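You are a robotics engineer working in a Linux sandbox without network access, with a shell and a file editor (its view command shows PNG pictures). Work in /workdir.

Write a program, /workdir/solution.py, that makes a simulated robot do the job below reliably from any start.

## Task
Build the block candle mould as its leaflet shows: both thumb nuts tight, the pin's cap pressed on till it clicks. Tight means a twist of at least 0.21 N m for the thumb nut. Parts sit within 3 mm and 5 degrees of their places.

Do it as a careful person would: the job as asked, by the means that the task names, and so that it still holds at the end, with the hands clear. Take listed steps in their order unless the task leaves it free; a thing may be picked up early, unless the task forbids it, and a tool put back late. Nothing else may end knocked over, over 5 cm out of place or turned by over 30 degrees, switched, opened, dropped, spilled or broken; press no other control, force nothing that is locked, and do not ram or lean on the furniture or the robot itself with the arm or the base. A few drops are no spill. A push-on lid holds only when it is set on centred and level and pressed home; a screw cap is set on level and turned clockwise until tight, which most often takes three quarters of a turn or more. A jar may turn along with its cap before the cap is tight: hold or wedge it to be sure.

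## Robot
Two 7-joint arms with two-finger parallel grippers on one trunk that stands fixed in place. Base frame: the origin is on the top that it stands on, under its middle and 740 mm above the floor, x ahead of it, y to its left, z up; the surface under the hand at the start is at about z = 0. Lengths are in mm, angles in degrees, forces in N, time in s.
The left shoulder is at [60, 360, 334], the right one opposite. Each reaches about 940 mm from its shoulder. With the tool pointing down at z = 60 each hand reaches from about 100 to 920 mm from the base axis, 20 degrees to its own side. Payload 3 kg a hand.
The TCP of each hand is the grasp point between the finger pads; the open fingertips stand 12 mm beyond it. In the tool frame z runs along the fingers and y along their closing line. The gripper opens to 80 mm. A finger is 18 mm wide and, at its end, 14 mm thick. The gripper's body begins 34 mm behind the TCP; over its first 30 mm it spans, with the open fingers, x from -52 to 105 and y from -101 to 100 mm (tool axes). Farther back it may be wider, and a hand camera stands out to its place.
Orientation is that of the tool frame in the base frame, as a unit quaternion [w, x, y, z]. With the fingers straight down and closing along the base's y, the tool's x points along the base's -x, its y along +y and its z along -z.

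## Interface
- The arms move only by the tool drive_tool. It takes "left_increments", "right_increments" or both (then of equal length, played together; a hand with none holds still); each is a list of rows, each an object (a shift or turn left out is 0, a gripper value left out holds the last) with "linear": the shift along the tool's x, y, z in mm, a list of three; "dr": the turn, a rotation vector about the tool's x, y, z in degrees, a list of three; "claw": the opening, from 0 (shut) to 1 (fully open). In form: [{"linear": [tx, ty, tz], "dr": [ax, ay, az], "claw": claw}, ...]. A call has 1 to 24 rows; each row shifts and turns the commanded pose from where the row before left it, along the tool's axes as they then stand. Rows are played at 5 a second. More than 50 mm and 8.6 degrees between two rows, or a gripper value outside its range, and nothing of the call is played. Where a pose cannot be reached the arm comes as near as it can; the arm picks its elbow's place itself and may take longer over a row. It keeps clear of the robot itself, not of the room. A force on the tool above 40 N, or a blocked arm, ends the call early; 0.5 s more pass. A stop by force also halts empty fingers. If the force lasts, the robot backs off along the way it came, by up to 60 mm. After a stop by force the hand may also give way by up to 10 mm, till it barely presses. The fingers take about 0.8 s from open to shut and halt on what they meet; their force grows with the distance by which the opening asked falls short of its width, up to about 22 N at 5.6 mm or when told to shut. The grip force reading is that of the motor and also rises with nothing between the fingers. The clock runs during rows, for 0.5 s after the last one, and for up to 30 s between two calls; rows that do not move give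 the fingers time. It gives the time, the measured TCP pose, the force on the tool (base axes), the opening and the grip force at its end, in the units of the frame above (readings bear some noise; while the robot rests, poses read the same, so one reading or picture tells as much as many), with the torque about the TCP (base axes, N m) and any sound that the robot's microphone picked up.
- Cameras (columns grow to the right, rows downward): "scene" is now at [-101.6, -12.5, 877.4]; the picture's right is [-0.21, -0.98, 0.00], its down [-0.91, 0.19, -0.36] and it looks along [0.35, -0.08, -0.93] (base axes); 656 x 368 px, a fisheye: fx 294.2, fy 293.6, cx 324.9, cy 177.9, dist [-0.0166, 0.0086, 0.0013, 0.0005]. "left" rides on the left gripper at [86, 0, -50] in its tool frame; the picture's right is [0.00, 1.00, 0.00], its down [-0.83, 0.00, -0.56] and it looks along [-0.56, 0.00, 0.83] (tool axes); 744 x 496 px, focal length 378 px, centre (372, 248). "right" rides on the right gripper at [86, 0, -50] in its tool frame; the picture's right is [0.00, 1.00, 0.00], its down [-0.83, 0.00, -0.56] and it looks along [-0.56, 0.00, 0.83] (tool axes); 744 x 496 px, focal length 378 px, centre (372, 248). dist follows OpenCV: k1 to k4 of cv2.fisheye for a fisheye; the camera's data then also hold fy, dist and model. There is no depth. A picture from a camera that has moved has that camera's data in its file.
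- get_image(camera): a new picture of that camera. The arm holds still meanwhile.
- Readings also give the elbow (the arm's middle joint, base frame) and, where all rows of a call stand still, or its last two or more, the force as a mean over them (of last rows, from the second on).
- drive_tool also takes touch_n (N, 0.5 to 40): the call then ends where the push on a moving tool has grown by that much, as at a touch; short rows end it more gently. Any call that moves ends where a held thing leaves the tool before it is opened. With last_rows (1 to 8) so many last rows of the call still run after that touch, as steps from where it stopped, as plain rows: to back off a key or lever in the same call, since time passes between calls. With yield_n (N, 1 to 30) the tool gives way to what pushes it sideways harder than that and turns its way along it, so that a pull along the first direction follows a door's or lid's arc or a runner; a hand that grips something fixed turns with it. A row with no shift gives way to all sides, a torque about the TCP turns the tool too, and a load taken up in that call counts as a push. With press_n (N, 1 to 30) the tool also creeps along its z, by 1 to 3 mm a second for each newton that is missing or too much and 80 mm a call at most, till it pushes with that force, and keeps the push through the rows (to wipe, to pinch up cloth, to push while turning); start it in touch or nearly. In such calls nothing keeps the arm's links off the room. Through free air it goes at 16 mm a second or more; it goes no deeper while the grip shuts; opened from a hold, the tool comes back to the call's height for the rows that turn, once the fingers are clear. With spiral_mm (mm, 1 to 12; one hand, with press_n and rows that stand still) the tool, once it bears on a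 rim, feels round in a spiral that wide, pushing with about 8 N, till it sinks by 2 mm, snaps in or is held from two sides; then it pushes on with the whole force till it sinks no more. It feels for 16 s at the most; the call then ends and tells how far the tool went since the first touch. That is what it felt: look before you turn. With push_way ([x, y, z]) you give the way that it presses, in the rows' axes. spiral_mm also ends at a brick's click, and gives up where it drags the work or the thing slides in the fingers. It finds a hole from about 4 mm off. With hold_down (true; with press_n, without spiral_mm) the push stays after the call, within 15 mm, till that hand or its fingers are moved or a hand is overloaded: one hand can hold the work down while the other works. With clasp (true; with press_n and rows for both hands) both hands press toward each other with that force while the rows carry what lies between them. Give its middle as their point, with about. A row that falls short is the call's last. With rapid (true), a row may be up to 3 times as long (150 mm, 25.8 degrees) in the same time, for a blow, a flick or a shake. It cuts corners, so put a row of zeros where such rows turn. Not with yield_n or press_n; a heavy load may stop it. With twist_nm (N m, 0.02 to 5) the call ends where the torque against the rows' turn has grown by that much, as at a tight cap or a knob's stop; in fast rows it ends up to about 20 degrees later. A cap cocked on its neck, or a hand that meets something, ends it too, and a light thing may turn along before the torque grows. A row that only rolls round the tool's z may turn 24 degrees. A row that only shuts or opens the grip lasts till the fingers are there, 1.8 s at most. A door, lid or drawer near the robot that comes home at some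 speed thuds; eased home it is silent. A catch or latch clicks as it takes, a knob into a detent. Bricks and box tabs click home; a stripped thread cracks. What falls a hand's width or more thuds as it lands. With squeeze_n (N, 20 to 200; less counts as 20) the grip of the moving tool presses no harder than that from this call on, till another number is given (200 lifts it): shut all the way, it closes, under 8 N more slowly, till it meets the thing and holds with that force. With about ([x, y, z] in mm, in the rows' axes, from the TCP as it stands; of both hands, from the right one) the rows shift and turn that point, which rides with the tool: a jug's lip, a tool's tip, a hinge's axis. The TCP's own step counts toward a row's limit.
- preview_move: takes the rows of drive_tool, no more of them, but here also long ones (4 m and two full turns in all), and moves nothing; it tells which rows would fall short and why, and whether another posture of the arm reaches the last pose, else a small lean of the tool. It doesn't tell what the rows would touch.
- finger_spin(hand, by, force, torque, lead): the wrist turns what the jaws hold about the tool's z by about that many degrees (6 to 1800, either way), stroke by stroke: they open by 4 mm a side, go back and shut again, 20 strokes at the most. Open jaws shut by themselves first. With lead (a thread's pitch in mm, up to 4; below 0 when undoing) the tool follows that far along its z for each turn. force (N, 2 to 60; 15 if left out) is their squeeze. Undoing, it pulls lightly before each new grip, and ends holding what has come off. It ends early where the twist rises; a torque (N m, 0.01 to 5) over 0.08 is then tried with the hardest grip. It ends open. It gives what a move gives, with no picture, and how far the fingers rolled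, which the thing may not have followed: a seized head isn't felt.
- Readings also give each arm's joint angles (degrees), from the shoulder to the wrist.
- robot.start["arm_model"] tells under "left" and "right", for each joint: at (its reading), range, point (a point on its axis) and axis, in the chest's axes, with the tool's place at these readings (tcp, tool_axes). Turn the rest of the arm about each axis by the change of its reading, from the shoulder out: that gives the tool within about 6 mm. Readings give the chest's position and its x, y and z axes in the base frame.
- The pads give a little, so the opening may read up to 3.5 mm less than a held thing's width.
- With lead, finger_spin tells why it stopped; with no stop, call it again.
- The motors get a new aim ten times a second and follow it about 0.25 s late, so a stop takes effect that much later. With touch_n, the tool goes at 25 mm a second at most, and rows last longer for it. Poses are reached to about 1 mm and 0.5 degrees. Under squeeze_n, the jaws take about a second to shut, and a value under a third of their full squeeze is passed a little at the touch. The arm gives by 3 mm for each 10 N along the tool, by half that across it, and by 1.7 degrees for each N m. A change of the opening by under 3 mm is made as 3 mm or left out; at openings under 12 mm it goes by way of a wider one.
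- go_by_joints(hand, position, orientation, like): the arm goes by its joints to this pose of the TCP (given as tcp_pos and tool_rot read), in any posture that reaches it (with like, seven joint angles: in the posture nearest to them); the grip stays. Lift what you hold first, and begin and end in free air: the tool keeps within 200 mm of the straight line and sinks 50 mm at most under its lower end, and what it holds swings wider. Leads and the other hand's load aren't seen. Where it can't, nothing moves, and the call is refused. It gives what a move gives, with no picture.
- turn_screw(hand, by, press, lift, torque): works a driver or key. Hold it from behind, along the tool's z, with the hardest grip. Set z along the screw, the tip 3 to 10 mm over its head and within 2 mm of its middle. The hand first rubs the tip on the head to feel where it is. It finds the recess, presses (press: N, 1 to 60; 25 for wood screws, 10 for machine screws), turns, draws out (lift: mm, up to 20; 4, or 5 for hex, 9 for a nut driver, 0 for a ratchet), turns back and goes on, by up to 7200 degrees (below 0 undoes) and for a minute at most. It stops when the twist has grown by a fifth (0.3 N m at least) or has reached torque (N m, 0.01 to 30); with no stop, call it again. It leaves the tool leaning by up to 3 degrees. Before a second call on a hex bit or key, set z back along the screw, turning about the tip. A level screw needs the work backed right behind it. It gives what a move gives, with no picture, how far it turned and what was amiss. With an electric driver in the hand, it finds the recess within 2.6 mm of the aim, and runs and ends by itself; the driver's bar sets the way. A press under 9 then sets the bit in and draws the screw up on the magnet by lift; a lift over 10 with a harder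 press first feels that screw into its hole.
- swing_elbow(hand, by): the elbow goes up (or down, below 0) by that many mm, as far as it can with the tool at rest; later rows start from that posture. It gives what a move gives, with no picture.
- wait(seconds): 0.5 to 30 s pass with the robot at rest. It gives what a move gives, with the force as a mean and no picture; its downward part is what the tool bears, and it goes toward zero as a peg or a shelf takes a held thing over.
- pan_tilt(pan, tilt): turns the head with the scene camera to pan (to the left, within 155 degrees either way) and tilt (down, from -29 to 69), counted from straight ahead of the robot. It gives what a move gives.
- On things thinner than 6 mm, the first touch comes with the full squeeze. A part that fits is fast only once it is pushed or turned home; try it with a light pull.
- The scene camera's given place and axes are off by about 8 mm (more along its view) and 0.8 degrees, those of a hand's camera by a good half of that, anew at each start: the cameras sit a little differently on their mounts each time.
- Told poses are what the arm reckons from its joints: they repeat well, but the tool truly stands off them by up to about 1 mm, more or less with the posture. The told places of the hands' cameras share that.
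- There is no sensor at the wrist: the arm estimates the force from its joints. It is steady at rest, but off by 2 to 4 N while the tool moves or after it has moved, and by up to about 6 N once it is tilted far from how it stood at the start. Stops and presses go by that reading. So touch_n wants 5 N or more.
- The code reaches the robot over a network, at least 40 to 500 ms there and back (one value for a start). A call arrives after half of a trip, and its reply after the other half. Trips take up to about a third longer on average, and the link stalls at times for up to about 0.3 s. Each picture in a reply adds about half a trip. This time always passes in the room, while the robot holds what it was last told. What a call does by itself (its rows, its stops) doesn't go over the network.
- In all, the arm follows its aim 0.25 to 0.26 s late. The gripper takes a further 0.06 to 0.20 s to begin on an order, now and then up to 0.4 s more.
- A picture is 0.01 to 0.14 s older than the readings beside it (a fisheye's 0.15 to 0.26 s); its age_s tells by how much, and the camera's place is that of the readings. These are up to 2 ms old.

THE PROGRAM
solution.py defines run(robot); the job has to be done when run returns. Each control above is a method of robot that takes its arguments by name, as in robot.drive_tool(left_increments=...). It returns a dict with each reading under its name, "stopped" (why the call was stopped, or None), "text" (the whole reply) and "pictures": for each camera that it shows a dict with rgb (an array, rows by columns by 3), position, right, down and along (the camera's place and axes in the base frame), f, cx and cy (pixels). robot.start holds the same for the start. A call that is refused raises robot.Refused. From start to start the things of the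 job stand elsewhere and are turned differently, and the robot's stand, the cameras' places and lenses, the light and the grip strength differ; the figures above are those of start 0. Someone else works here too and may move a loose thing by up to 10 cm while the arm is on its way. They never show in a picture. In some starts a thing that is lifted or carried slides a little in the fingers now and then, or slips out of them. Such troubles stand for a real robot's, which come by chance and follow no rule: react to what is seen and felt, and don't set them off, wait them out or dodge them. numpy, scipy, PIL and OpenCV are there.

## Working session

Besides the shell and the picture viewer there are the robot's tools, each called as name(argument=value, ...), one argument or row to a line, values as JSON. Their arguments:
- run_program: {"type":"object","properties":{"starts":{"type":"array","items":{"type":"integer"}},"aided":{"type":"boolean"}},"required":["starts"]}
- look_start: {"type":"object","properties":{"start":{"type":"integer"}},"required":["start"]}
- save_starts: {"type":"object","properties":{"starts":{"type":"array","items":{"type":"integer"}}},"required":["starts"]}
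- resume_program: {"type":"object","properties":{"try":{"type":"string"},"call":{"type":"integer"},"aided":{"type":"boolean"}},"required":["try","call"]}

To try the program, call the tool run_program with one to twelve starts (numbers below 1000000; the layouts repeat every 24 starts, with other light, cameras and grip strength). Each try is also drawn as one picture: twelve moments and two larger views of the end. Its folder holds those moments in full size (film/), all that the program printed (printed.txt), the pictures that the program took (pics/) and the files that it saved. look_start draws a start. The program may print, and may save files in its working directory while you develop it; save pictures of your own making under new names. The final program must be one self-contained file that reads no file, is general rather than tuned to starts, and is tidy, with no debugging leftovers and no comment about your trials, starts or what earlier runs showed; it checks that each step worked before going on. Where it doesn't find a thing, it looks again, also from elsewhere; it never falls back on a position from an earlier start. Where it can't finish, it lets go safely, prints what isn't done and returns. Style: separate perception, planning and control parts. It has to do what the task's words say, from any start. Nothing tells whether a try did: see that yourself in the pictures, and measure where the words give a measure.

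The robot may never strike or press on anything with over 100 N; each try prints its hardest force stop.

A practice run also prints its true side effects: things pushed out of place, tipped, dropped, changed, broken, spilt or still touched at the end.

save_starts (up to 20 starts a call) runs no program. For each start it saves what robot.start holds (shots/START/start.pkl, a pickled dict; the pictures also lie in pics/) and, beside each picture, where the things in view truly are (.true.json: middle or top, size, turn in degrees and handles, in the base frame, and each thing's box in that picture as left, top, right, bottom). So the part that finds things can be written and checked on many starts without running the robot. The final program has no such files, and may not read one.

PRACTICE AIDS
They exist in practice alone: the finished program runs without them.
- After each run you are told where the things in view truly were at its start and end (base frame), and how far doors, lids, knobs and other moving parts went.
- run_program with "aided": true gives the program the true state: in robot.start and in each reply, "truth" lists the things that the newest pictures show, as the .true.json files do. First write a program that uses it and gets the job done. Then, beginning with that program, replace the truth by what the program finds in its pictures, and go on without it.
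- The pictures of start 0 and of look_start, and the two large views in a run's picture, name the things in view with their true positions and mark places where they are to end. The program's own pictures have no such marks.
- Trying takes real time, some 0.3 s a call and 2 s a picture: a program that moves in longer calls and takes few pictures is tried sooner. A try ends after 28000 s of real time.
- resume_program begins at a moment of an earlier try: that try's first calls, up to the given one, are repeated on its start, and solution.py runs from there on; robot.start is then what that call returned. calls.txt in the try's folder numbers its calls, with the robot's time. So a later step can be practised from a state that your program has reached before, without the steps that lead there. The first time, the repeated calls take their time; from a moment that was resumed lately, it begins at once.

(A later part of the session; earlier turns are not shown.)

```bash
cd /workdir; cat src/30_perception.py
```

```text
# ================================================================================================
# Perception
# ================================================================================================

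# Spans of hue (degrees), saturation, and brightness as a share of the picture's median.
PAINTS = {
    'metal': ((0, 360), (0, 0.3), (0.25, 9)), 'paper': ((0, 360), (0, 0.35), (0.5, 9)),
    'black': ((0, 360), (0, 0.45), (0, 0.7)), 'wood': ((18, 48), (0.2, 0.75), (0.3, 9)),
    'pink': ((305, 368), (0.12, 0.6), (0.5, 9)), 'red': ((345, 378), (0.4, 1), (0.3, 9)),
    'brass': ((25, 62), (0.5, 1), (0.3, 9)), 'teal': ((140, 215), (0.12, 1), (0.15, 9)),
    'amber': ((20, 55), (0.2, 0.9), (0.25, 9)),
}
LYING = (4, 4, 0.7, 0.3, 0.3, 4)  # how far a first guess at a thing on the table may be off
UNSEEN = 0.35  # what an edge counts for where a picture can't show it


@dataclass
class Sighting:
    pose: np.ndarray
    support: float  # the share of the edge points in view that lie on an edge of the picture
    points: int


def best_of(sightings):
    return max(sightings, key=lambda seen: seen.support, default=Sighting(shift(), 0.0, 0))


class View:
    """One picture of a hand camera, with the pose of the tool and the camera's place on it."""

    def __init__(self, picture, tool, mount, opening):
        self.rgb = picture['rgb'].astype(np.float32)
        self.focal, self.centre = picture['f'], np.array([picture['cx'], picture['cy']]) - 0.5
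        self.tool, self.mount, self.opening = tool, mount, opening
        self.in_front = [(tool, hand_solids(opening)[:6])]
        self._maps = {}

    def past(self, pose, solids):
        """The same picture, blind also where it shows a part in the hand."""
        view = copy.copy(self)
        view.in_front, view._maps = [*self.in_front, (pose, solids)], {}
        return view

    @property
    def camera(self):
        return self.tool @ self.mount

    @property
    def eye(self):
        return self.camera[:3, 3]

    def pixels(self, points):
        local = (points - self.eye) @ self.camera[:3, :3]
        return local[..., :2] / np.maximum(local[..., 2:], 1e-3) * self.focal + self.centre

    def cells(self, points):
        """Rows and columns of points; those outside the picture fall on its border."""
        at = np.clip(self.pixels(points) + 0.5, 0, np.array(self.rgb.shape[1::-1]) - 1).astype(int)
        return at[..., 1], at[..., 0]

    def _kept(self, key, make):
        if key not in self._maps:
            self._maps[key] = make()
        return self._maps[key]

    @property
    def blind(self):
        """The picture's border, and where it shows the fingers."""
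        def make():
            mask = np.ones(self.rgb.shape[:2], np.uint8)
            mask[6:-6, 6:-6] = 0
            for pose, solids in self.in_front:
                for solid in solids:
                    skin = carry(pose, box_skin(solid, 20))
                    ahead = self.pixels(skin[(skin - self.eye) @ self.camera[:3, 2] > 10])
                    if len(ahead):
                        cv2.fillConvexPoly(mask, cv2.convexHull(ahead.round().astype(np.int32)), 1)
            return cv2.dilate(mask, np.ones((5, 5), np.uint8)) > 0
        return self._kept('blind', make)

    def painted(self, paint):
        """1 where the picture shows a paint, 0 where it doesn't, a half where it is blind or dazzled."""
        def make():
            hue, saturation, value = cv2.split(cv2.cvtColor(cv2.blur(self.rgb, (3, 3)), cv2.COLOR_RGB2HSV))
            hues, *spans = PAINTS[paint]
            mask = (hue - hues[0]) % 360 <= hues[1] - hues[0]
            for levels, (low, high) in zip((saturation, value / np.median(value[~self.blind])), spans):
                mask &= (levels >= low) & (levels <= high)
            glare = (value > 235) & ~mask
            return np.where(self.blind | glare, 0.5, mask).astype(np.float32)
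        return self._kept(paint, make)

    def edge_maps(self, spread):
        """For eight ways of an edge: how clear an edge of that way lies within so many pixels."""
        def make():
            smooth = cv2.GaussianBlur(self.rgb, (0, 0), 0.8)
            gx, gy = (cv2.Sobel(smooth, -1, *order, scale=1 / 8) for order in ((1, 0), (0, 1)))
            rises = [np.linalg.norm(gy * np.float32(np.cos(way)) - gx * np.float32(np.sin(way)), axis=2)
                     for way in np.arange(8) * np.pi / 8]
            disc = cv2.getStructuringElement(cv2.MORPH_ELLIPSE, (2 * spread + 1,) * 2)
            maps = []
            for k in range(8):
                clear = np.clip((rises[k] - 1.5 * rises[k - 4] - 1) / 8, 0, 1)
                clear = cv2.blur(cv2.dilate(clear, disc), (spread | 1, spread | 1))
                maps.append(np.where(self.blind, UNSEEN, clear))
            return np.array(maps, np.float32)
        return self._kept(spread, make)

    def sees(self, points, blockers):
        """Which points are in the picture and behind none of the (pose, boxes) blockers."""
        seen = ~self.blind[self.cells(points)]
        for pose, solids in blockers:
            starts = carry(inverse(pose), points)[:, None]
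            ways = unit(carry(inverse(pose), self.eye) - starts) + 1e-9
            low, high = (solids[:, 0] + 0.3 - starts) / ways, (solids[:, 1] - 0.3 - starts) / ways
            enter, leave = np.minimum(low, high).max(axis=2), np.maximum(low, high).min(axis=2)
            near = np.linalg.norm(self.eye - points, axis=1)[:, None]
            seen &= ~((leave > 1.5) & (enter < leave) & (enter < near)).any(axis=1)
        return seen

    def edge_offsets(self, at, across, reach):
        """How far across, in pixels, the picture's edge lies from each point, and if there is one."""
        steps = np.arange(-reach - 1, reach + 1.01, 0.5)
        beside = np.array([-1, 0, 1])[:, None] * (across[:, None, None, ::-1] * [1, -1])
        grid = at[:, None, None] + steps[:, None, None] * across[:, None, None] + beside
        samples = cv2.remap(self.rgb, grid.reshape(len(at), -1, 2).astype(np.float32), None, cv2.INTER_CUBIC)
        profile = samples.reshape(len(at), len(steps), 3, 3).mean(axis=2)
        rise = np.linalg.norm(profile[:, 2:] - profile[:, :-2], axis=2)
        before, here, after, steps = rise[:, :-2], rise[:, 1:-1], rise[:, 2:], steps[2:-2]
        merit = here * (here >= before) * (here >= after) * np.exp(-0.5 * (steps / reach) ** 2)
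        best = np.arange(len(at)), merit.argmax(axis=1)
        bend = np.minimum(before - 2 * here + after, -1e-6)[best]
        return steps[best[1]] + np.clip(0.25 * (before - after)[best] / bend, -0.25, 0.25), merit[best] > 6

    def outline(self, shape, pose, blockers):
        """The edge points of a shape that this picture should show, and the edges' ways."""
        points, ways = shape.seen_from(carry(inverse(pose), self.eye))
        seen = self.sees(carry(pose, points), [*blockers, (pose, shape.solids)])
        return points[seen], ways[seen]


def fit(views, shape, start, pivot, slack, blockers=(), reaches=(4, 3, 2, 1.5, 1.5)):
    """Draws a pose onto the pictures' edges. Slack is how far it may be off, in the pivot's axes."""
    def placed(step):
        return pivot @ nudge(step) @ inverse(pivot) @ start

    step, stiffness = np.zeros(6), 1 / np.square(slack)
    for reach in reaches:
        pose, rows = placed(step), [np.zeros((0, 8))]
        for view in views:
            points, ways = view.outline(shape, pose, blockers)
            if len(points):
                at = view.pixels(carry(pose, points))
                across = unit(view.pixels(carry(pose, points + 0.1 * ways)) - at)[:, ::-1] * [1, -1]
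                slopes = [((view.pixels(carry(placed(step + small), points)) - at) * across).sum(axis=1)
                          for small in np.eye(6) * 0.01]
                rows.append(np.c_[np.transpose(slopes) / 0.01, np.transpose(view.edge_offsets(at, across, reach))])
        rows = np.concatenate(rows)
        slopes, offsets, found, change = rows[:, :6], rows[:, 6], rows[:, 7] > 0, np.zeros(6)
        for _ in range(5):
            weights = found / (1 + ((offsets - slopes @ change) / max(0.35, reach / 4)) ** 2)
            change = np.linalg.solve(slopes.T * weights @ slopes + np.diag(stiffness),
                                     slopes.T * weights @ offsets - stiffness * step)
        step = step + change
    on_edge = found & (np.abs(offsets - slopes @ change) < 0.8)
    return Sighting(placed(step), on_edge.sum() / max(len(rows), 1), len(rows))


def edge_merit(view, shape, pose, shifts, grain, blockers):
    """How well a shape's edges lie on the picture's when it is moved by each of some close shifts."""
    middle = shift(*shifts.mean(axis=0)) @ pose
    facing = len(shape.seen_from(carry(inverse(middle), view.eye))[0])
    points, ways = view.outline(shape, middle, blockers)
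    if not len(points):
        return np.full(len(shifts), UNSEEN)
    some = np.linspace(0, len(points) - 1, min(len(points), 110)).astype(int)
    way = view.pixels(carry(middle, (points + ways)[some])) - view.pixels(carry(middle, points[some]))
    bins = np.round(np.arctan2(way[:, 1], way[:, 0]) * 8 / np.pi).astype(int) % 8
    spread = int(np.clip(0.7 * grain * view.focal / np.linalg.norm(view.eye - middle[:3, 3]), 1, 6))
    merit = view.edge_maps(spread)[(bins, *view.cells(carry(pose, points[some]) + shifts[:, None]))]
    return UNSEEN + (merit.mean(axis=1) - UNSEEN) * len(points) / facing


def paint_merit(views, kind, pose, shifts=np.zeros((1, 3))):
    """The share of a thing's spots that show its paint, when it is moved by each of the shifts."""
    points = carry(pose, kind.spots) + shifts[:, None]
    return np.mean([view.painted(kind.paint)[view.cells(points)].mean(axis=1) for view in views], axis=0)


def likely_poses(views, shape, trials, grain, blockers):
    """Trials are pairs of a pose and shifts for it. Gives the best of every patch and lie, best first."""
    best = {}
    for pose, shifts in trials:
        patches = (shifts[:, :2] + 25) // 50 @ [1, 1000]
        for patch in np.unique(patches):
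            near = shifts[patches == patch]
            merit = np.mean([edge_merit(view, shape, pose, near, grain, blockers) for view in views], axis=0)
            key = patch, *np.round(1.4 * pose[:3, 2])
            if merit.max() > best.get(key, (-1,))[0]:
                best[key] = merit.max(), shift(*near[merit.argmax()]) @ pose
    return [pose for _, pose in sorted(best.values(), key=lambda pair: -pair[0])]


def lattice(step, *halves):
    """Points a step apart in a box around the origin."""
    axes = [np.arange(-(half // step), half // step + 1) * step for half in halves]
    return np.stack(np.meshgrid(*axes, indexing='ij'), -1).reshape(-1, len(halves)).astype(float)


def track(views, shape, pose, slack, blockers, pivot=None):
    """Finds a shape about where it should be: tries poses within twice the slack, then fits the best."""
    pivot = pose if pivot is None else pivot
    corners = carry(inverse(pivot) @ pose, shape.corners)
    levers = np.radians([np.linalg.norm(np.delete(corners, axis, 1), axis=1).max() for axis in range(3)])
    spans = 2 * np.r_[slack[:3], levers * slack[3:]]
    grain = max(2.5 * np.linalg.norm(views[-1].eye - pose[:3, 3]) / views[-1].focal, spans.max() / 6.1)
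    shifts, trials = lattice(grain, *spans[:3]) @ pivot[:3, :3].T, []
    for swing in lattice(grain, *spans[3:]):
        turned = pivot @ turn(*swing / levers) @ inverse(pivot) @ pose
        merit = np.mean([edge_merit(view, shape, turned, shifts, grain, blockers) for view in views], axis=0)
        merit -= 0.02 * (np.linalg.norm(shifts, axis=1) + np.linalg.norm(swing)) / spans.max()
        trials.append((merit.max(), shift(*shifts[merit.argmax()]) @ turned))
    starts = [pose, *(start for _, start in sorted(trials, key=lambda trial: -trial[0])[:2])]
    return best_of(fit(views, shape, start, pivot, slack, blockers, (6, 4, 3, 2, 1.5, 1.5)) for start in starts)


def find_again(views, shape, pose, slack, wide_slack, blockers, pivot=None, margin=0.15):
    """Tracks a shape that should not have moved. Gives the sighting and whether it clearly did move."""
    steady = track(views, shape, pose, slack, blockers, pivot)
    if steady.support < 1 - margin:
        moved = track(views, shape, pose, wide_slack, blockers, pivot)
        if moved.support > steady.support + margin:
            return moved, True
    return steady, False


class Grip:
    """A part in a hand, and what the hand's pictures show of how it sits there."""
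    FIRM, SLID = (0.2, 0.6, 0.2, 0.5, 0.1, 0.5), (2, 0.6, 4, 0.5, 4, 0.5)  # slacks in the tool's axes

    def __init__(self, side, thing, hold, pose, opening):
        self.side, self.thing, self.planned, self.opening = side, thing, hold, opening
        squared = as_step(pose @ hold.pose) * [1, 0, 1, 0, 1, 0]  # the pads centre the part and square it up
        self.pose = self.anchor = nudge(squared) @ inverse(hold.pose)
        self.squash = np.diag([1, opening / hold.width if thing.kind is PAD else 1, 1, 1])

    @property
    def hold(self):
        if self.planned.rough or is_near(self.planned.pose, inverse(self.pose), 1.5, 1.5):
            return self.planned
        return Hold(inverse(self.pose), self.planned.width)

    def watch(self, view):
        """Fits the part to a picture of its hand. Gives the picture for looking past the part."""
        shape, frame = self.thing.kind.shape, view.tool @ self.squash
        seen, slid = find_again([view], shape, frame @ self.anchor, self.FIRM, self.SLID, (), view.tool, 0.08)
        if seen.support < 0.45:
            swung = best_of(track([view], shape, frame @ turn(y=pitch) @ self.anchor, self.SLID, (), view.tool)
                            for pitch in (-26, -13, 13, 26))
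            if swung.support > seen.support + 0.25:
                seen, slid = swung, True
        if seen.support > 0.4:
            self.pose = inverse(frame) @ seen.pose
            self.pose[:3, :3] = Rotation.from_matrix(self.pose[:3, :3]).as_matrix()
            if slid:
                log('  SLID', as_step(self.pose @ inverse(self.anchor)))
                self.anchor = self.pose
        return view.past(view.tool @ self.pose, shape.solids)


def true_mount(views, poses):
    """The camera's place on the tool that lets a thing's poses in several pictures agree best, and their scatter."""
    def misses(steps):
        mount, pose = views[0].mount @ nudge(steps[:6]), poses[0] @ nudge(steps[6:])
        return np.array([as_step(inverse(pose) @ view.tool @ mount @ inverse(view.camera) @ seen)
                         for view, seen in zip(views, poses)])

    def weighed(steps):
        return np.r_[(misses(steps) / [0.25, 0.25, 0.35, 0.15, 0.15, 0.05]).ravel(),
                     steps[:6] / [5, 5, 5, 0.35, 0.35, 0.35]]

    steps = least_squares(weighed, np.zeros(12), loss='soft_l1').x
    return views[0].mount @ nudge(steps[:6]), float(np.sqrt(np.mean(misses(steps)[:, :3] ** 2)))


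def credit(views, kind, seen, share=0.0):
    """A sighting with its support lessened where the paint is wrong, or less than a share of the thing shows."""
    facing = sum(len(kind.shape.seen_from(carry(inverse(seen.pose), view.eye))[0]) for view in views)
    seen.support *= min(1, seen.points / max(30, share * facing)) * (1 + paint_merit(views, kind, seen.pose)[0]) / 2
    return seen


def attitudes(kind, yaw, step, spin_step):
    """Turns about its middle, some steps apart, that cover all the ways in which a thing can lie."""
    for tilt in np.linspace(0, kind.steepest, round(kind.steepest / step) + 1):
        sine = np.sin(np.radians(tilt))
        span = 360 if sine > 0.01 else kind.period
        spins = np.linspace(0, kind.period, max(1, round(kind.period * sine / spin_step)), endpoint=False)
        for swing in np.linspace(-span / 2, span / 2, max(1, round(span / step)), endpoint=False):
            for spin in spins:
                yield turn(z=yaw + swing) @ turn(x=tilt) @ turn(z=spin) @ shift(z=-kind.height / 2)


class Ground:
    """The heights of the known things around a point of the table."""
    GRAIN, CELLS, WINDOW = 2.0, 300, 130

    def __init__(self, middle, supports):
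        self.middle, heights = middle, np.zeros((self.CELLS, self.CELLS), np.float32)
        for pose, solids in supports:
            points = carry(pose, np.concatenate([box_skin(solid, 0.7 * self.GRAIN) for solid in solids]))
            np.maximum.at(heights, self._cells(points), points[:, 2])
        self.heights = cv2.erode(heights, np.ones((3, 3)))

    def _cells(self, points):
        cells = np.clip((points[..., :2] - self.middle[:2]) / self.GRAIN + self.CELLS / 2, 0, self.CELLS - 1)
        return cells[..., 0].astype(int), cells[..., 1].astype(int)

    def resting(self, shape, pose, shifts):
        """Level shifts, each raised till the shape just rests on the ground."""
        skin = carry(pose, shape.skin)
        skin = skin[np.argsort(skin[:, 2])]
        underside = skin[np.unique(skin[:, :2] // 6 @ [1, 1000], return_index=True)[1]]
        rises = self.heights[self._cells(underside + shifts[:, None])] - underside[:, 2]
        return np.c_[shifts[:, :2], rises.max(axis=1)]

    def find(self, views, kind, shape, yaw, blockers):
        """Sightings of a thing that lies anyhow on this ground."""
        reach = np.hypot(kind.girth, kind.height / 2)
        grain = np.clip(reach / 8, 3, 6)
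        step, spin_step = np.degrees(1.5 * grain / np.array([reach, kind.girth]))
        window, trials = lattice(grain, self.WINDOW, self.WINDOW, 0) + self.middle, []
        for pose in attitudes(kind, yaw, step, spin_step):
            shifts = self.resting(kind.shape, pose, window)
            trials.append((pose, shifts[paint_merit(views, kind, pose, shifts) >= 0.4]))
        lean, spin = step / 2 if kind.steepest else 0.05, spin_step / 2 if kind.period else 0.01
        slack = np.array([*[grain / 2] * 3, lean, lean, spin])
        found = [track(views, shape, pose, slack, blockers, pose @ shift(z=kind.height / 2))
                 for pose in likely_poses(views, shape, trials, grain, ())[:20]]
        for seen in found:
            gap = abs(self.resting(kind.shape, seen.pose, np.zeros((1, 3)))[0, 2])
            seen.support *= 1 - np.clip(gap - 1, 0, 5) / 20
        return found


class Table:
    """Where pictures from above show the table top bare, and where something covers it."""
    GRAIN, CORNER, CELLS = 3.0, np.array([-90.0, -870.0]), (250, 460)

    def __init__(self, views):
        self.views = views
        grid = np.dstack([np.indices(self.CELLS).transpose(1, 2, 0) * self.GRAIN + self.CORNER,
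                          np.zeros(self.CELLS)])
        before_robot = (np.abs(grid[..., :2] - [280, -80]) < [200, 380]).all(axis=2)
        bare = np.zeros(self.CELLS, np.uint8)
        for view in views:
            cells = view.cells(grid)
            tint = np.log(cv2.blur(view.rgb, (3, 3))[cells] + 1) @ [[-0.5, 0.5], [1, 0], [-0.5, -0.5]]
            seen = ~view.blind[cells]
            sample = tint[seen & before_robot]
            green, warm = np.median(sample[sample[:, 0] > np.percentile(sample[:, 0], 45)], axis=0)
            bare |= seen & (np.abs(tint - [1.3 * green, warm]) < [0.78 * green, 0.07]).all(axis=2)
        _, labels, stats, _ = cv2.connectedComponentsWithStats(cv2.morphologyEx(bare, cv2.MORPH_OPEN, np.ones((3, 3))))
        bare = np.uint8((labels > 0) & (stats[labels, cv2.CC_STAT_AREA] > 1000))
        top = cv2.fillConvexPoly(np.zeros_like(bare), cv2.convexHull(cv2.findNonZero(bare)), 1)
        self.points, self.covered = grid[top > 0], grid[top > bare]
        self._room = cv2.distanceTransform(bare, cv2.DIST_L2, 5) * self.GRAIN

    def room(self, points):
        """How far the table is bare around each point."""
        cells = np.clip((points[..., :2] - self.CORNER) / self.GRAIN + 0.5, 0, np.subtract(self.CELLS, 1)).astype(int)
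        return self._room[cells[..., 0], cells[..., 1]]

    def strangers(self, clutter):
        """Points on whatever covers the table ahead of the robot's feet, away from the known things."""
        points = self.covered[(np.abs(self.covered[:, 0] - 320) < 140)]
        return points[clutter.distance(points) > 40][::2] + [0, 0, 36]

    def find(self, kind, blockers, where=None, yaws=None):
        """Sightings of a kind that lies by itself on the table, best first."""
        grain = self.GRAIN * (2 if np.ptp(kind.shape.corners, axis=0).max() > 150 else 1)
        small = kind.girth < 20  # such a thing may pass for bare table, whose colour it mirrors
        where, trials = (self.points if small else self.covered) if where is None else where, []
        where = where[((where[:, :2] - self.CORNER) % grain == 0).all(axis=1)]
        rest = shift(*-carry(kind.rest, kind.spots[0])[:2]) @ kind.rest
        step = np.degrees(1.5 * grain / np.linalg.norm(carry(rest, kind.shape.skin)[:, :2], axis=1).max())
        for yaw in np.arange(*(yaws or (0, kind.period or 1)), step):
            pose, shifts = turn(z=yaw) @ rest, where
            for spot in () if small else carry(pose, kind.spots):
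                shifts = shifts[self.room(shifts + spot) <= 2 * self.GRAIN]
            shifts = shifts[self._apartness(kind, pose, shifts) >= 0.3]
            trials.append((pose, shifts[paint_merit(self.views, kind, pose, shifts) >= 0.45]))
        found = []
        for pose in likely_poses(self.views, kind.shape, trials, grain, blockers)[:8]:
            seen = credit(self.views, kind, fit(self.views, kind.shape, pose, shift(*pose[:3, 3]), LYING, blockers))
            alone = self._apartness(kind, seen.pose)[0]
            seen.support *= min(1, 0.5 + alone) if kind.girth > 40 else min(1, 0.06 + alone) ** 2
            found.append(seen)
        return sorted(found, key=lambda seen: -seen.support)

    def _apartness(self, kind, pose, shifts=np.zeros((1, 3))):
        """The share of a band around a thing in which the table is bare."""
        corners = carry(pose, kind.shape.corners)[:, :2].astype(np.float32)
        middle, size, angle = cv2.minAreaRect(corners)
        band = cv2.boxPoints((middle, np.add(size, 18), angle))
        sides = np.roll(band, -1, axis=0) - band
        counts = np.round(16 * np.linalg.norm(sides, axis=1) / np.linalg.norm(sides, axis=1).sum())
        band = np.concatenate([corner + np.outer(np.arange(0.5, count) / count, side)
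                               for corner, side, count in zip(band, sides, counts)])
        return (self.room(band + shifts[:, None, :2]) > 0).mean(axis=1)
```

```bash
cd /workdir; cat src/40_arm_model.py src/50_planner.py
```

```text
# ================================================================================================
# Planning
# ================================================================================================

class ArmModel:
    """Kinematics and rough bulk of one arm. A posture is a row of seven joint readings."""

    # Per joint: the twist and the side step from the joint before, then the step along the axis.
    LINKS = [turn(x=twist) @ shift(aside, 0, along) for twist, aside, along in (
        (0, 0, 0), (-90, 0, 0), (90, 0, 316), (90, 82.5, 0), (-90, -82.5, 384), (90, 0, 0), (90, 88, 207))]
    ZERO = np.array([0, 0, 0, 0, 0, 180, 180.0])
    # Balls (x, y, z, radius) around the pedestal and each link, with the berth that the robot gives itself.
    # The last link is the tool.
    BALLS = (
        ((7, 11, -294, 87), (-76, -5, -287, 85), (5, 4, -227, 94), (61, -15, -330, 59)),
        ((1, -2, -161, 63), (-6, -25, -119, 65), (-11, -30, -25, 60), (0, -68, 0, 64)),
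        ((-2, -21, 82, 63), (-4, -41, 47, 68), (1, -102, 23, 63), (3, -160, -2, 61)),
        ((0, 0, -95, 60), (42, 35, -42, 64), (83, 55, 0, 62)),
        ((0, 0, 55, 58), (-40, 35, 30, 58), (-83, 95, 0, 58)),
        ((0, 0, -230, 56), (0, 45, -180, 44), (0, 75, -125, 36), (0, 85, -65, 38), (0, 75, 0, 52)),
        ((-8, 2, 6, 42), (31, 20, 11, 43), (85, 30, 2, 54), (88, -8, 3, 53), (75, 52, -2, 52)),
        ((-12, 4, -142, 43), (18, 5, -145, 46), (-12, 73, -112, 33), (93, 3, -67, 26), (57, -3, -89, 17),
         (-31, -1, -49, 32), (-21, 2, -83, 40), (2, -72, -98, 39), (14, 91, -83, 18),
         *((0, y, -52, 31) for y in (-82, 82)), *((0, y, z, 28) for y in (-41, 0, 41) for z in (-54, -89)),
         (0, -49, 9, 18), (0, 49, 9, 18)),
    )
    LINK_OF = np.concatenate([[k] * len(balls) for k, balls in enumerate(BALLS)])
    RADII = np.array([ball[3] for balls in BALLS for ball in balls], float)
    MAST = np.array([(-29, -10, 26, 53), (16, 11, 32, 30), (16, -11, 32, 30), (1, 0, 76, 28), (-24, -9, 84, 35),
                     *((-17 - 0.17 * z, 0, 130 + z, 22) for z in range(0, 480, 30)),
                     *((-95, 0, z, 34) for z in range(610, 800, 45)), (-130, 0, 880, 97)], float)

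    def __init__(self, told, chest):
        self.shoulder = np.array(told['point'][0]) + chest
        self.limits = np.array(told['range'], float)
        side = np.sign(told['axis'][0][2])
        self.sense = np.array([side, 1, side, -1, side, -1, side])

    @classmethod
    def _link(cls, k, angles):
        spin = np.zeros(np.shape(angles) + (4, 4))
        spin[..., 0, 0] = spin[..., 1, 1] = np.cos(angles)
        spin[..., 1, 0] = np.sin(angles)
        spin[..., 0, 1] = -spin[..., 1, 0]
        spin[..., 2, 2] = spin[..., 3, 3] = 1
        return cls.LINKS[k] @ spin

    def frames(self, postures):
        """The frames of the pedestal and the seven links, for rows of postures."""
        angles = np.radians(np.atleast_2d(postures) * self.sense + self.ZERO)
        frames = [np.broadcast_to(shift(*self.shoulder), (len(angles), 4, 4))]
        for k in range(7):
            frames.append(frames[-1] @ self._link(k, angles[:, k]))
        return frames

    def balls(self, postures):
        return np.concatenate([(frame @ np.c_[np.array(balls)[:, :3], np.ones(len(balls))].T)[:, :3]
                               for frame, balls in zip(self.frames(postures), self.BALLS)],
                              axis=2).transpose(0, 2, 1)

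    def postures(self, pose, spacing=2.5):
        """The postures within the joint limits that reach a pose, for a sweep of the last joint."""
        last = np.radians(np.arange(*self.limits[6], spacing) * self.sense[6] + self.ZERO[6])
        wrist = pose @ inverse(self._link(6, last))
        seen = (inverse(wrist) @ np.r_[self.shoulder, 1])[:, :3]
        upper, lower = np.hypot(316, 82.5), np.hypot(384, 82.5)
        with np.errstate(invalid='ignore', divide='ignore'):
            bend = np.arccos(((seen ** 2).sum(1) - upper ** 2 - lower ** 2) / (2 * upper * lower))
            elbow = -bend - np.arctan2(82.5, 316) - np.arctan2(82.5, 384)
            along = inverse(self._link(3, np.nan_to_num(elbow)) @ self._link(4, 0.0)) @ [0, 0, -316, 1]
            roll = np.arcsin(seen[:, 2] / along[:, 0])
        found = []
        for fifth in (roll, np.pi - roll):
            sixth = (np.arctan2(along[:, 2], along[:, 0] * np.cos(fifth))
                     - np.arctan2(seen[:, 1], seen[:, 0]))
            forearm = self._link(3, elbow) @ self._link(4, fifth) @ self._link(5, sixth)
            ball = wrist[:, :3, :3] @ forearm[:, :3, :3].transpose(0, 2, 1)
            for sign in (1, -1):
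                found.append(np.c_[np.arctan2(sign * ball[:, 1, 2], sign * ball[:, 0, 2]),
                                   sign * np.arccos(np.clip(ball[:, 2, 2], -1, 1)),
                                   np.arctan2(sign * ball[:, 2, 1], -sign * ball[:, 2, 0]),
                                   elbow, fifth, sixth, last])
        middle = self.limits.mean(axis=1)
        found = (np.degrees(np.concatenate(found)) - self.ZERO) * self.sense
        found = (found - middle + 180) % 360 - 180 + middle
        return found[self.slack(found).min(axis=1) >= 0]

    def jacobians(self, postures):
        """The tool's poses, and how they move with each joint: mm per radian, and radians times 200."""
        frames = np.stack(self.frames(postures)[1:], axis=1)
        axes = frames[..., :3, 2] * self.sense[:, None]
        moves = np.cross(axes, frames[:, -1:, :3, 3] - frames[..., :3, 3])
        return frames[:, -1], np.concatenate([moves, 200 * axes], axis=2).transpose(0, 2, 1)

    def follow(self, postures, poses):
        """The postures that lead through close poses with the least motion; not a number where none does."""
        chain = []
        for pose in poses:
            for _ in range(2):
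                now, jacobians = self.jacobians(np.nan_to_num(postures))
                spin = pose[:3, :3] @ now[:, :3, :3].transpose(0, 2, 1)
                error = np.c_[pose[:3, 3] - now[:, :3, 3], 100 * (spin - spin.transpose(0, 2, 1))[:, [2, 0, 1], [1, 2, 0]]]
                across = jacobians.transpose(0, 2, 1)
                change = across @ np.linalg.solve(jacobians @ across + np.eye(6), error[..., None])
                postures = postures + np.degrees(change[..., 0])
            postures = np.where(np.abs(error).max(axis=1, keepdims=True) < 5, postures, np.nan)
            chain.append(postures)
        return np.array(chain)

    def slack(self, postures):
        """How far each joint is from its nearer limit."""
        return np.minimum(postures - self.limits[:, 0], self.limits[:, 1] - postures)

    @staticmethod
    def _gap(centres, radii, others, other_radii):
        spans = np.linalg.norm(centres[:, :, None] - others[:, None], axis=-1)
        return (spans - radii[:, None] - other_radii).min(axis=(1, 2))

    def own_gap(self, balls):
        """The least gap between the far links and the arm's own near links or the mast."""
        far, near = np.arange(len(self.RADII)) >= np.argmax(self.LINK_OF == 5) + 2, self.LINK_OF <= 2
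        moving = self.LINK_OF >= 3
        return np.minimum(self._gap(balls[:, far], self.RADII[far], balls[:, near], self.RADII[near]),
                          self._gap(balls[:, moving], self.RADII[moving], self.MAST[None, :, :3], self.MAST[:, 3]))

    def gap_to_arm(self, balls, other):
        return self._gap(balls, self.RADII, other, self.RADII)


class Clutter:
    """Points on the skins of the things that an arm has to keep clear of."""

    def __init__(self, things, *others):
        self.points = np.concatenate([[(0, 0, -999)], *others,
                                      *(carry(thing.pose, thing.kind.shape.skin) for thing in things)])
        self.tree = cKDTree(self.points[::3])

    def distance(self, points):
        return np.minimum(self.tree.query(points, distance_upper_bound=150)[0], 150)

    def near(self, pose, reach):
        """The points within a level reach of a pose."""
        return self.points[np.linalg.norm(self.points[:, :2] - pose[:2, 3], axis=1) < reach]


class Scene:
    """What the program knows of the things on the table. A part in a hand is not among them."""

    def __init__(self):
        self.things, self.table = [], None
        self.strangers = np.zeros((0, 3))  # points on things that are no part of the job

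    def all_of(self, kind):
        return [thing for thing in self.things if thing.kind is kind]

    @property
    def placed(self):
        """The things whose places are known."""
        return [thing for thing in self.things if not thing.astray and not (thing.on and thing.on.astray)]

    def blockers(self, *without):
        return [(thing.pose, thing.kind.shape.solids) for thing in self.placed if thing not in without]

    def clutter(self, without=None, filled=()):
        """The clutter without one thing, as it will be once some more seats are filled."""
        coming = [Thing(seat.kind, seat.pose) for seat in filled]
        return Clutter([thing for thing in self.things if thing is not without] + coming, self.strangers)

    def vacant(self, kind, seats=None):
        """Those of some seats, or else of the rack's slots, that are for a kind and have none like it in them."""
        seats = rack_slots(*self.all_of(RACK)) if seats is None else seats
        return [seat for seat in seats if seat.kind is kind and not self.is_taken(kind, seat.pose)]

    def is_taken(self, kind, pose):
        """Whether a known thing of a kind's shape is about where one at some pose would be."""
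        middle = Thing(kind, pose).middle
        return any(np.linalg.norm((thing.middle - middle) * [1, 1, 0.6]) < 14
                   for thing in self.placed if thing.kind.shape is kind.shape)


@dataclass(eq=False)
class Route:
    """A way between a gate high over the table and a pose for work, from which it rises straight up."""
    side: str
    gate: np.ndarray
    above: np.ndarray
    lifted: np.ndarray
    work: np.ndarray
    stroke: list  # the poses that the hand has to go through from the pose for work
    posture: np.ndarray  # at the gate
    cost: float


@dataclass(eq=False)
class Move:
    """How one arm takes a part to a seat."""
    thing: Thing
    hold: Hold
    fetch: Route
    seat: Seat
    twin: np.ndarray
    drop: float
    bring: Route
    cost: float


GATE_HEIGHT = 330.0
ROOM = box((-400, 680), (-1000, 540), (-400, 1400))  # the arms stay within this
PARKED = {'left': np.array([0, -54, 0, 132, 0, 102, 0.0]), 'right': np.array([-18, -42, -28, 126, -20, 95, -12.0])}
ARM_COSTS = {'right': 0.0, 'left': 2.0}
STROKE = 60.0  # how far a nut is turned in one grip
# How a route may bow on its way up: a climb with a step and a tilt toward a heading, which is 0 away from the
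# shoulder, and then the height of its gate.
BOWS = [(40, *bow, GATE_HEIGHT) for bow in ((0, 0, 0), (45, 0, 0), (0, 15, 0), (90, 0, 0), (-45, 0, 0),
                                            (40, 15, 70), (40, 15, -70), (-90, 0, 0), (0, -15, 0))]
BOWS += [(130, 100, 0, 0, GATE_HEIGHT), (170, 116, -36, -11, 190), (125, 160, -35, 0, 190)]
WIDE_BOWS = [(climb, step, tilt, heading, height) for height, heading, (climb, step), tilt in itertools.product(
    (GATE_HEIGHT, 190), sorted(range(-150, 181, 30), key=abs), ((25, 70), (130, 60), (40, 130), (110, 130)), (0, -25))]


def gap_to_solids(points, pose, solids):
    """The least distance from some points to each of some boxes at a pose, up to 10 mm."""
    local = (points - pose[:3, 3]) @ pose[:3, :3]
    near = ((local > solids[:, 0].min(axis=0) - 10) & (local < solids[:, 1].max(axis=0) + 10)).all(axis=1)
    return box_distance(local[near], solids).min(axis=0, initial=10)


def hand_is_clear(points, poses, opening):
    solids = hand_solids(opening)
    needed = np.where(np.arange(len(solids)) < 6, 0.8, 4.0)
    for pose in poses:
        lowest = pose[2, 3] + (solids * pose[2, :3]).min(axis=1).sum(axis=1)
        if (lowest < needed).any() or (
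                gap_to_solids(points[points[:, 2] > lowest.min() - 5], pose, solids) < needed).any():
            return False
    return True


def opening_for(hold, taking):
    return min(80.0, max(hold.width + (16 if taking else 8), 13))


def holds_as_it_lies(thing, clutter):
    """More holds for a part that has fallen: from above, with the fingertips as low as its ground allows."""
    kind, near = thing.kind, clutter.near(thing.pose, 400)
    found = [Hold(shift(z=kind.height) @ turn(x=180) @ hold.pose, hold.width, hold.cost, True)
             for hold in kind.holds if hold.rough and tilt_of(thing.pose) > 170]
    seeds = [hold for hold in kind.holds if hold.pose[2, 2] < -0.999]
    for flip, seed, share, pitch in itertools.product(kind.flips, seeds, (0.55, 0.75, 1), (0, 20, -12, -24, 35, 46)):
        height = share * kind.height if share < 1 else min(seed.pose[2, 3], kind.height - 3)
        pose = thing.pose @ flip @ shift(z=height - seed.pose[2, 3]) @ seed.pose
        across = pose[:3, 1].copy()
        down = unit(across[2] * across - UP)
        pose[:3, :3] = np.c_[np.cross(across, down), across, down]
        for sink in (15, 8, 4, 2.5, 1.2, 0.4) if abs(across[2]) < 0.72 else ():
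            work = pose @ shift(z=min(sink - tip_depth(pitch), 0)) @ turn(y=pitch)
            if hand_is_clear(near, [work], opening_for(seed, True)):
                cost = seed.cost + 6 * abs(across[2]) + 2 * share - 1
                found += [Hold(inverse(thing.pose) @ work, seed.width, cost + 5 * rough, rough)
                          for rough in (False, True)]
                break
    return found


def on_table(kind, pose):
    """A part's pose, moved till the part rests on the table with its middle over the origin."""
    return shift(*-carry(pose, [0, 0, kind.height / 2])[:2], -carry(pose, kind.shape.skin)[:, 2].min()) @ pose


def tipped(kind, hold, tilt):
    """How a hand can set a part on the table so near to a tilt that it falls that way: one pose, or none."""
    leeway, drop = (14, 0.5) if tilt else (32, 5)
    poses = [FINGERS_DOWN @ turn(y=pitch) @ inverse(hold.pose) for pitch in range(-40, 71, 2)]
    for pose in sorted(poses, key=lambda pose: abs(tilt_of(pose) - tilt)):
        if abs(tilt_of(pose) - tilt) > leeway:
            break
        for low in (shift(z=height) @ on_table(kind, pose) for height in (0, drop)):
            if hand_is_clear(np.zeros((0, 3)), [low @ hold.pose], opening_for(hold, False)):
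                return [low]
    return []


def stroke_poses(axis, start, angle=STROKE):
    """The poses of a tool that turns a nut clockwise about an upright axis."""
    pivot = shift(*axis[:3, 3])
    return [pivot @ turn(z=-turned) @ inverse(pivot) @ start
            for turned in np.linspace(0, angle, int(abs(angle) / 7.6) + 2)]


class Planner:
    """Chooses the arm, the hold and the arm's postures for each move of a part."""

    def __init__(self, scene, models):
< truncated lines 296-301 >
... to its own body, to the other arm and to the room's things."""
        model = self.models[side]
        balls = model.balls(postures)
        room, links = -box_distance(balls, [ROOM])[..., 0], (model.LINK_OF >= 3) & (model.LINK_OF <= 6)
        room[:, links] = np.min([room[:, links], balls[:, links, 2] - 12, clutter.distance(balls[:, links])], axis=0)
        return np.c_[model.own_gap(balls), model.gap_to_arm(balls, self.other_arm[side]),
                     (room - model.RADII)[:, model.LINK_OF >= 3].min(axis=1)]

    def strain(self, side, postures, clutter):
        """How awkward each posture is; infinite where the arm is at a limit or too near anything."""
        model, strain = self.models[side], np.full(len(postures), np.inf)
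        usable = np.nan_to_num(model.slack(postures).min(axis=1)) >= 1.5
        if usable.any():
            postures = postures[usable]
            agility = np.linalg.svd(model.jacobians(postures)[1], compute_uv=False)[:, -1]
            gaps = self.gaps(side, postures, clutter) - [0, 3, 0]
            margins = np.c_[model.slack(postures) / 15, (agility - 15) / 50, (gaps + 2) / [42, 45, 27]]
            costs = 4 * (np.clip(1 - margins, 0, 1) ** 2).sum(axis=1) + np.clip(6 - gaps, 0, 8).sum(axis=1) / 2
            costs += np.abs(postures[:, [2, 4]]).sum(axis=1) / 300
            strain[usable] = np.where(margins.min(axis=1) > 0, costs, np.inf)
        return strain

    def stances(self, side, pose, clutter):
        """The usable postures for a pose, easiest first, and their strains."""
        postures = self.models[side].postures(pose)
        strain = self.strain(side, postures, clutter)
        order = np.argsort(strain)[:np.isfinite(strain).sum()]
        return postures[order], strain[order]

    def trace(self, side, starts, poses, clutter):
        """Follows poses from several postures. Gives the last postures and the cost of each way."""
        model = self.models[side]
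        chain = model.follow(starts, poses)
        worst = self.strain(side, chain.reshape(-1, 7), clutter).reshape(-1, len(starts)).max(axis=0)
        cramped = np.nan_to_num(model.slack(chain)).min(axis=(0, 2)) < 8
        return chain[-1], np.maximum(0.3 * worst, worst - 3) + 2.5 * cramped

    def sweep_is_clear(self, side, start, end, clutter, load):
        """Whether the arm and its load stay in free air while the joints turn evenly."""
        model = self.models[side]
        postures = np.linspace(start, end, int(np.abs(end - start).max() / 4) + 2)
        hand, tools = model.LINK_OF == 7, model.frames(postures)[-1]
        gaps = [*self.gaps(side, postures, clutter).T,
                (clutter.distance(model.balls(postures)[:, hand]) - model.RADII[hand]).min(axis=1),
                tools[:, 2, 3] - GATE_HEIGHT + 60]
        if load is not None:
            gaps.append(clutter.distance([carry(tool, load) for tool in tools]).min(axis=1))
        return all(gap.min() >= min(12, gap[0], gap[-1]) - 1 for gap in gaps)

    def way(self, side, start, end, load=None):
        """Postures that lead from one posture in free air to another. The load is a held part's points."""
        clutter = self.scene.clutter()
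        if self.sweep_is_clear(side, start, end, clutter, load):
            return [end]
        chance = np.random.default_rng(0)
        for spread in (20, 35, 55):
            vias = start + chance.uniform(0.2, 0.8, (1500, 1)) * (end - start) + chance.normal(0, spread, (1500, 7))
            tools = self.models[side].frames(vias)[-1]
            vias = vias[(tools[:, 2, 3] > GATE_HEIGHT) & (tools[:, 2, 2] < -0.4)]
            vias = vias[self.strain(side, vias, clutter) < 5]
            vias = sorted(vias, key=lambda via: np.linalg.norm(via - start) + np.linalg.norm(via - end))[:30]
            firsts = [via for via in vias if self.sweep_is_clear(side, start, via, clutter, load)]
            lasts = [via for via in vias if self.sweep_is_clear(side, via, end, clutter, load)]
            for first, last in sorted(itertools.product(firsts, lasts), key=lambda pair: pair[0] is not pair[1]):
                if self.sweep_is_clear(side, first, last, clutter, load):
                    return [first, end] if first is last else [first, last, end]
        return None

    def route(self, side, kind, hold, work, rise, opening, clutter, limit=np.inf, stroke=()):
        """The easiest route by which a hand gets to a part and away again, with it or without, or None."""
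        model, near = self.models[side], clutter.near(work, 300)
        if not hand_is_clear(near, [work, *stroke], opening):
            return None
        starts, strain = self.stances(side, work, clutter)
        lifted = between(work, shift(z=rise) @ work, 12)
        if not len(starts) or strain[0] > limit or not hand_is_clear(near, lifted, opening):
            return None
        some = np.unique((np.linspace(0, 1, 26) ** 1.5 * (len(starts) - 1)).astype(int))
        strain = strain[some] + (2 * self.trace(side, starts[some], stroke, clutter)[1] if stroke else 0)
        starts = model.follow(starts[some], lifted[::-2][::-1])[-1]
        usable = np.isfinite(strain + self.strain(side, starts, clutter))
        starts, strain, best = starts[usable], strain[usable], None
        with_part = np.r_[near, carry(work @ inverse(hold.pose), kind.shape.skin)]
        outward = bearing(model.shoulder, work[:3, 3])

        def load_gap(pose):
            return gap_to_solids(near, pose @ inverse(hold.pose), kind.shape.solids).min()

        least_gap = min(3, load_gap(lifted[-1]) - 1)
        for climb, step, tilt, heading, height in BOWS + WIDE_BOWS * hold.rough if usable.any() else ():
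            pivot = upright(*lifted[-1][:3, 3], outward + heading)
            above = pivot @ shift(step, 0, climb) @ turn(y=tilt) @ inverse(pivot) @ lifted[-1]
            gate = shift(z=max(height - above[2, 3], 1)) @ above
            way = between(lifted[-1], above, 15) + between(above, gate, 30)
            if hand_is_clear(with_part, way, opening) and all(load_gap(pose) > least_gap for pose in way):
                ends, costs = self.trace(side, starts, way, clutter)
                costs += strain + abs(step) / 150 + abs(tilt) / 25 + 2 * (height < GATE_HEIGHT)
                costs += self.doubt(side, work, ends)
                if costs.min() < (np.inf if best is None else best.cost):
                    best = Route(side, gate, above, lifted[-1], work, stroke, ends[costs.argmin()], costs.min())
                if costs.min() < strain.min() + 1:
                    break
        return best

    def doubt(self, side, work, postures):
        """What it costs more to try a route like some that were refused."""
        costs = np.zeros(len(postures))
        for route in self.refused:
            if route.side == side and apart(route.work, work) < 20 and tilt_of(inverse(route.work) @ work) < 10:
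                same = (np.abs(postures - route.posture).max(axis=1) < 20) & is_near(route.work, work, 3, 3)
                costs += np.where(same, np.inf, 1.2)
        return costs

    def direct(self, thing, seats, grip=None, filled=(), routes=None):
        """The easiest move of a part to one of the seats in one hold, or None.

        With a grip, the part is in that hand already. The move is made once some more seats are filled.
        Routes that were planned before in the same scene can be handed in.
        """
        clutter, kind, best = self.scene.clutter(thing, filled), thing.kind, None
        routes = {} if routes is None else routes

        def route(side, hold, work, rise, opening, limit):
            key = side, rise, opening, *work.round(2).ravel()
            if key not in routes:
                routes[key] = self.route(side, kind, hold, work, rise, opening, clutter, limit)
            return routes[key]

        options = [(grip.side, grip.hold)] if grip else itertools.product(
            ARM_COSTS, kind.holds + (holds_as_it_lies(thing, clutter) if thing.fallen else []))
        for side, hold in sorted(options, key=lambda option: ARM_COSTS[option[0]] + option[1].cost):
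            spent = ARM_COSTS[side] + hold.cost
            limit = np.inf if best is None else best.cost - spent - 0.8
            if limit < 0:
                break
            ends, fetch = list(self.ends(seats, hold, clutter)), None
            if ends and not grip:
                rise = 6 if hold.rough else 25
                fetch = route(side, hold, thing.pose @ hold.pose, rise, opening_for(hold, True), 2 * limit)
                if fetch is None:
                    continue
                spent += 0.5 * fetch.cost
            for seat, twin, drop, work in ends:
                bring = route(side, hold, work, seat.depth - drop + 16, opening_for(hold, False), limit)
                cost = np.inf if bring is None else spent + bring.cost + drop / 25
                cost += 0 if seat.tilt is None else abs(tilt_of(twin) - seat.tilt) / 5
                if cost < (np.inf if best is None else best.cost):
                    best = Move(thing, hold, fetch, seat, twin, drop, bring, cost)
        return best

    @staticmethod
    def ends(seats, hold, clutter):
        """The ways in which the hand has room to set a part on a seat: with the least drop for each twin."""
        twins = None
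        for seat in seats:
            near = clutter.near(seat.pose, 300)
            if twins is None:
                twins = seat.kind.twins if seat.tilt is None else tipped(seat.kind, hold, seat.tilt)
            for twin in () if hold.rough and seat.on else twins:
                for drop in seat.drops:
                    work = shift(z=drop) @ seat.pose @ twin @ hold.pose
                    if hand_is_clear(near, [work], opening_for(hold, False)):
                        yield seat, twin, drop, work
                        break

    def free_spots(self, thing, filled=()):
        """Where a part can be set down: in the rack, or on bare table where the arms have most room."""
        slots = self.scene.vacant(thing.kind)
        return slots + (self.bare_spots(thing, filled) if thing.fallen or not slots else [])

    def bare_spots(self, thing, filled=()):
        """Seats on the table, where a long part that has fallen lies, and any other part stands."""
        kind, clutter, lies = thing.kind, self.scene.clutter(thing, filled), thing.fallen and thing.kind in RACKED
        rest = on_table(kind, turn(x=lies * (94 if kind is PIN else 90)))
        radius = np.linalg.norm(carry(rest, kind.shape.corners)[:, :2], axis=1).max()
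        spots = lattice(20, 180, 500, 0) + [320, -200, 0]
        spots = spots[(self.scene.table.room(spots) > radius + 8) & (clutter.distance(spots) > radius + 15)]
        reach = np.linalg.norm(spots[:, :2] - self.models['right'].shoulder[:2], axis=1)
        merit = (clutter.distance(spots + [0, 0, 90]) + np.minimum(clutter.distance(spots), 70)
                 - np.maximum(np.abs(reach - 440) - 130, 0))
        chosen = []
        for spot in spots[np.argsort(-merit)]:
            if len(chosen) < 8 and all(np.linalg.norm(spot - other) > 60 for other in chosen):
                chosen.append(spot)
        yaws = np.arange(0, 360 / len(kind.flips) if lies else kind.period or 1, 45)
        return [Seat(kind, upright(*spot, yaw) @ rest, 0) for spot in chosen for yaw in yaws]

    def relay(self, thing, seats, grip=None, filled=()):
        """A move that sets a part down where a direct move can take it to one of the seats, or None."""
        best, found, routes = None, dict(vars(thing)), {}
        for spot in self.free_spots(thing, filled):
            thing.put(spot.pose)
            second = self.direct(thing, seats, None, filled)
            vars(thing).update(found)
            first = second and self.direct(thing, [spot], grip, (), routes)
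            if first:
                first.cost += second.cost + 3
                if best is None or first.cost < best.cost:
                    best = first
                if second.cost < 6:
                    break
        return best

    def tip_over(self, thing, grip=None):
        """A move that turns a fallen part from its head onto its side, or from there upright, or None."""
        spots = {tuple(spot.pose[:3, 3]) for spot in self.bare_spots(thing)}
        seats = [Seat(thing.kind, upright(*spot, yaw), 0, tilt=90 * (tilt_of(thing.pose) > 120))
                 for spot in spots for yaw in range(0, 360, 45)]
        return self.direct(thing, seats, grip)

    def move(self, things, seats, grip=None):
        """The next move toward having one of some parts on one of some seats, or None."""
        moves = [self.direct(thing, seats, grip) for thing in things]
        if not any(move and move.cost < 12 for move in moves):
            moves += [self.tip_over(thing, grip) if thing.overturned else self.relay(thing, seats, grip)
                      for thing in things]
        return min(filter(None, moves), key=lambda move: move.cost, default=None)

    def access(self, part, place, choices, motion=lambda work: ()):
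        """The easiest of some holds for work on a part that stays on its ground and the route to it, or None.

        The motion gives the poses that the hand has to go through from its pose for work.
        """
        clutter, best, least = self.scene.clutter(part), None, np.inf
        for side, hold in itertools.product(ARM_COSTS, choices):
            spent, work = ARM_COSTS[side] + hold.cost, place @ hold.pose
            if not hold.rough and spent < least:
                route = self.route(side, part.kind, hold, work, 30, opening_for(hold, False), clutter,
                                   least - spent, motion(work))
                if route and spent + route.cost < least:
                    best, least = (hold, route), spent + route.cost
        return best

    def elbow_room(self, base):
        """Places a little farther out for a base that stands too near a shoulder, best first."""
        columns = np.array([ArmModel.MAST[0, :2], *(model.shoulder[:2] for model in self.models.values())])
        clutter, skin, found = self.scene.clutter(base), carry(base.pose, BASE.shape.skin), []

        def distances(step):
            return np.linalg.norm(base.pose[:2, 3] + step[:2] - columns, axis=1)

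        now = distances(np.zeros(2))[1:].min()
        for step in lattice(7, 42, 42, 0) if now < 280 else ():
            gap = clutter.distance(skin[::3] + np.outer(np.linspace(0.25, 1, 4), step)[:, None]).min(axis=1)
            gain = min(distances(step)[1:].min(), 330) - now
            if gain > 15 and gap[-1] > 12 and gap.min() > 8 and np.linalg.norm(step) < 45:
                merit = gain + min(distances(step)[0], 280) + min(gap[-1], 40) / 3 - np.linalg.norm(step) / 4
                found.append((merit, step))
        return [base.pose[:3, 3] * [1, 1, 0] + step for _, step in sorted(found, key=lambda pair: -pair[0])][:24:3]
```

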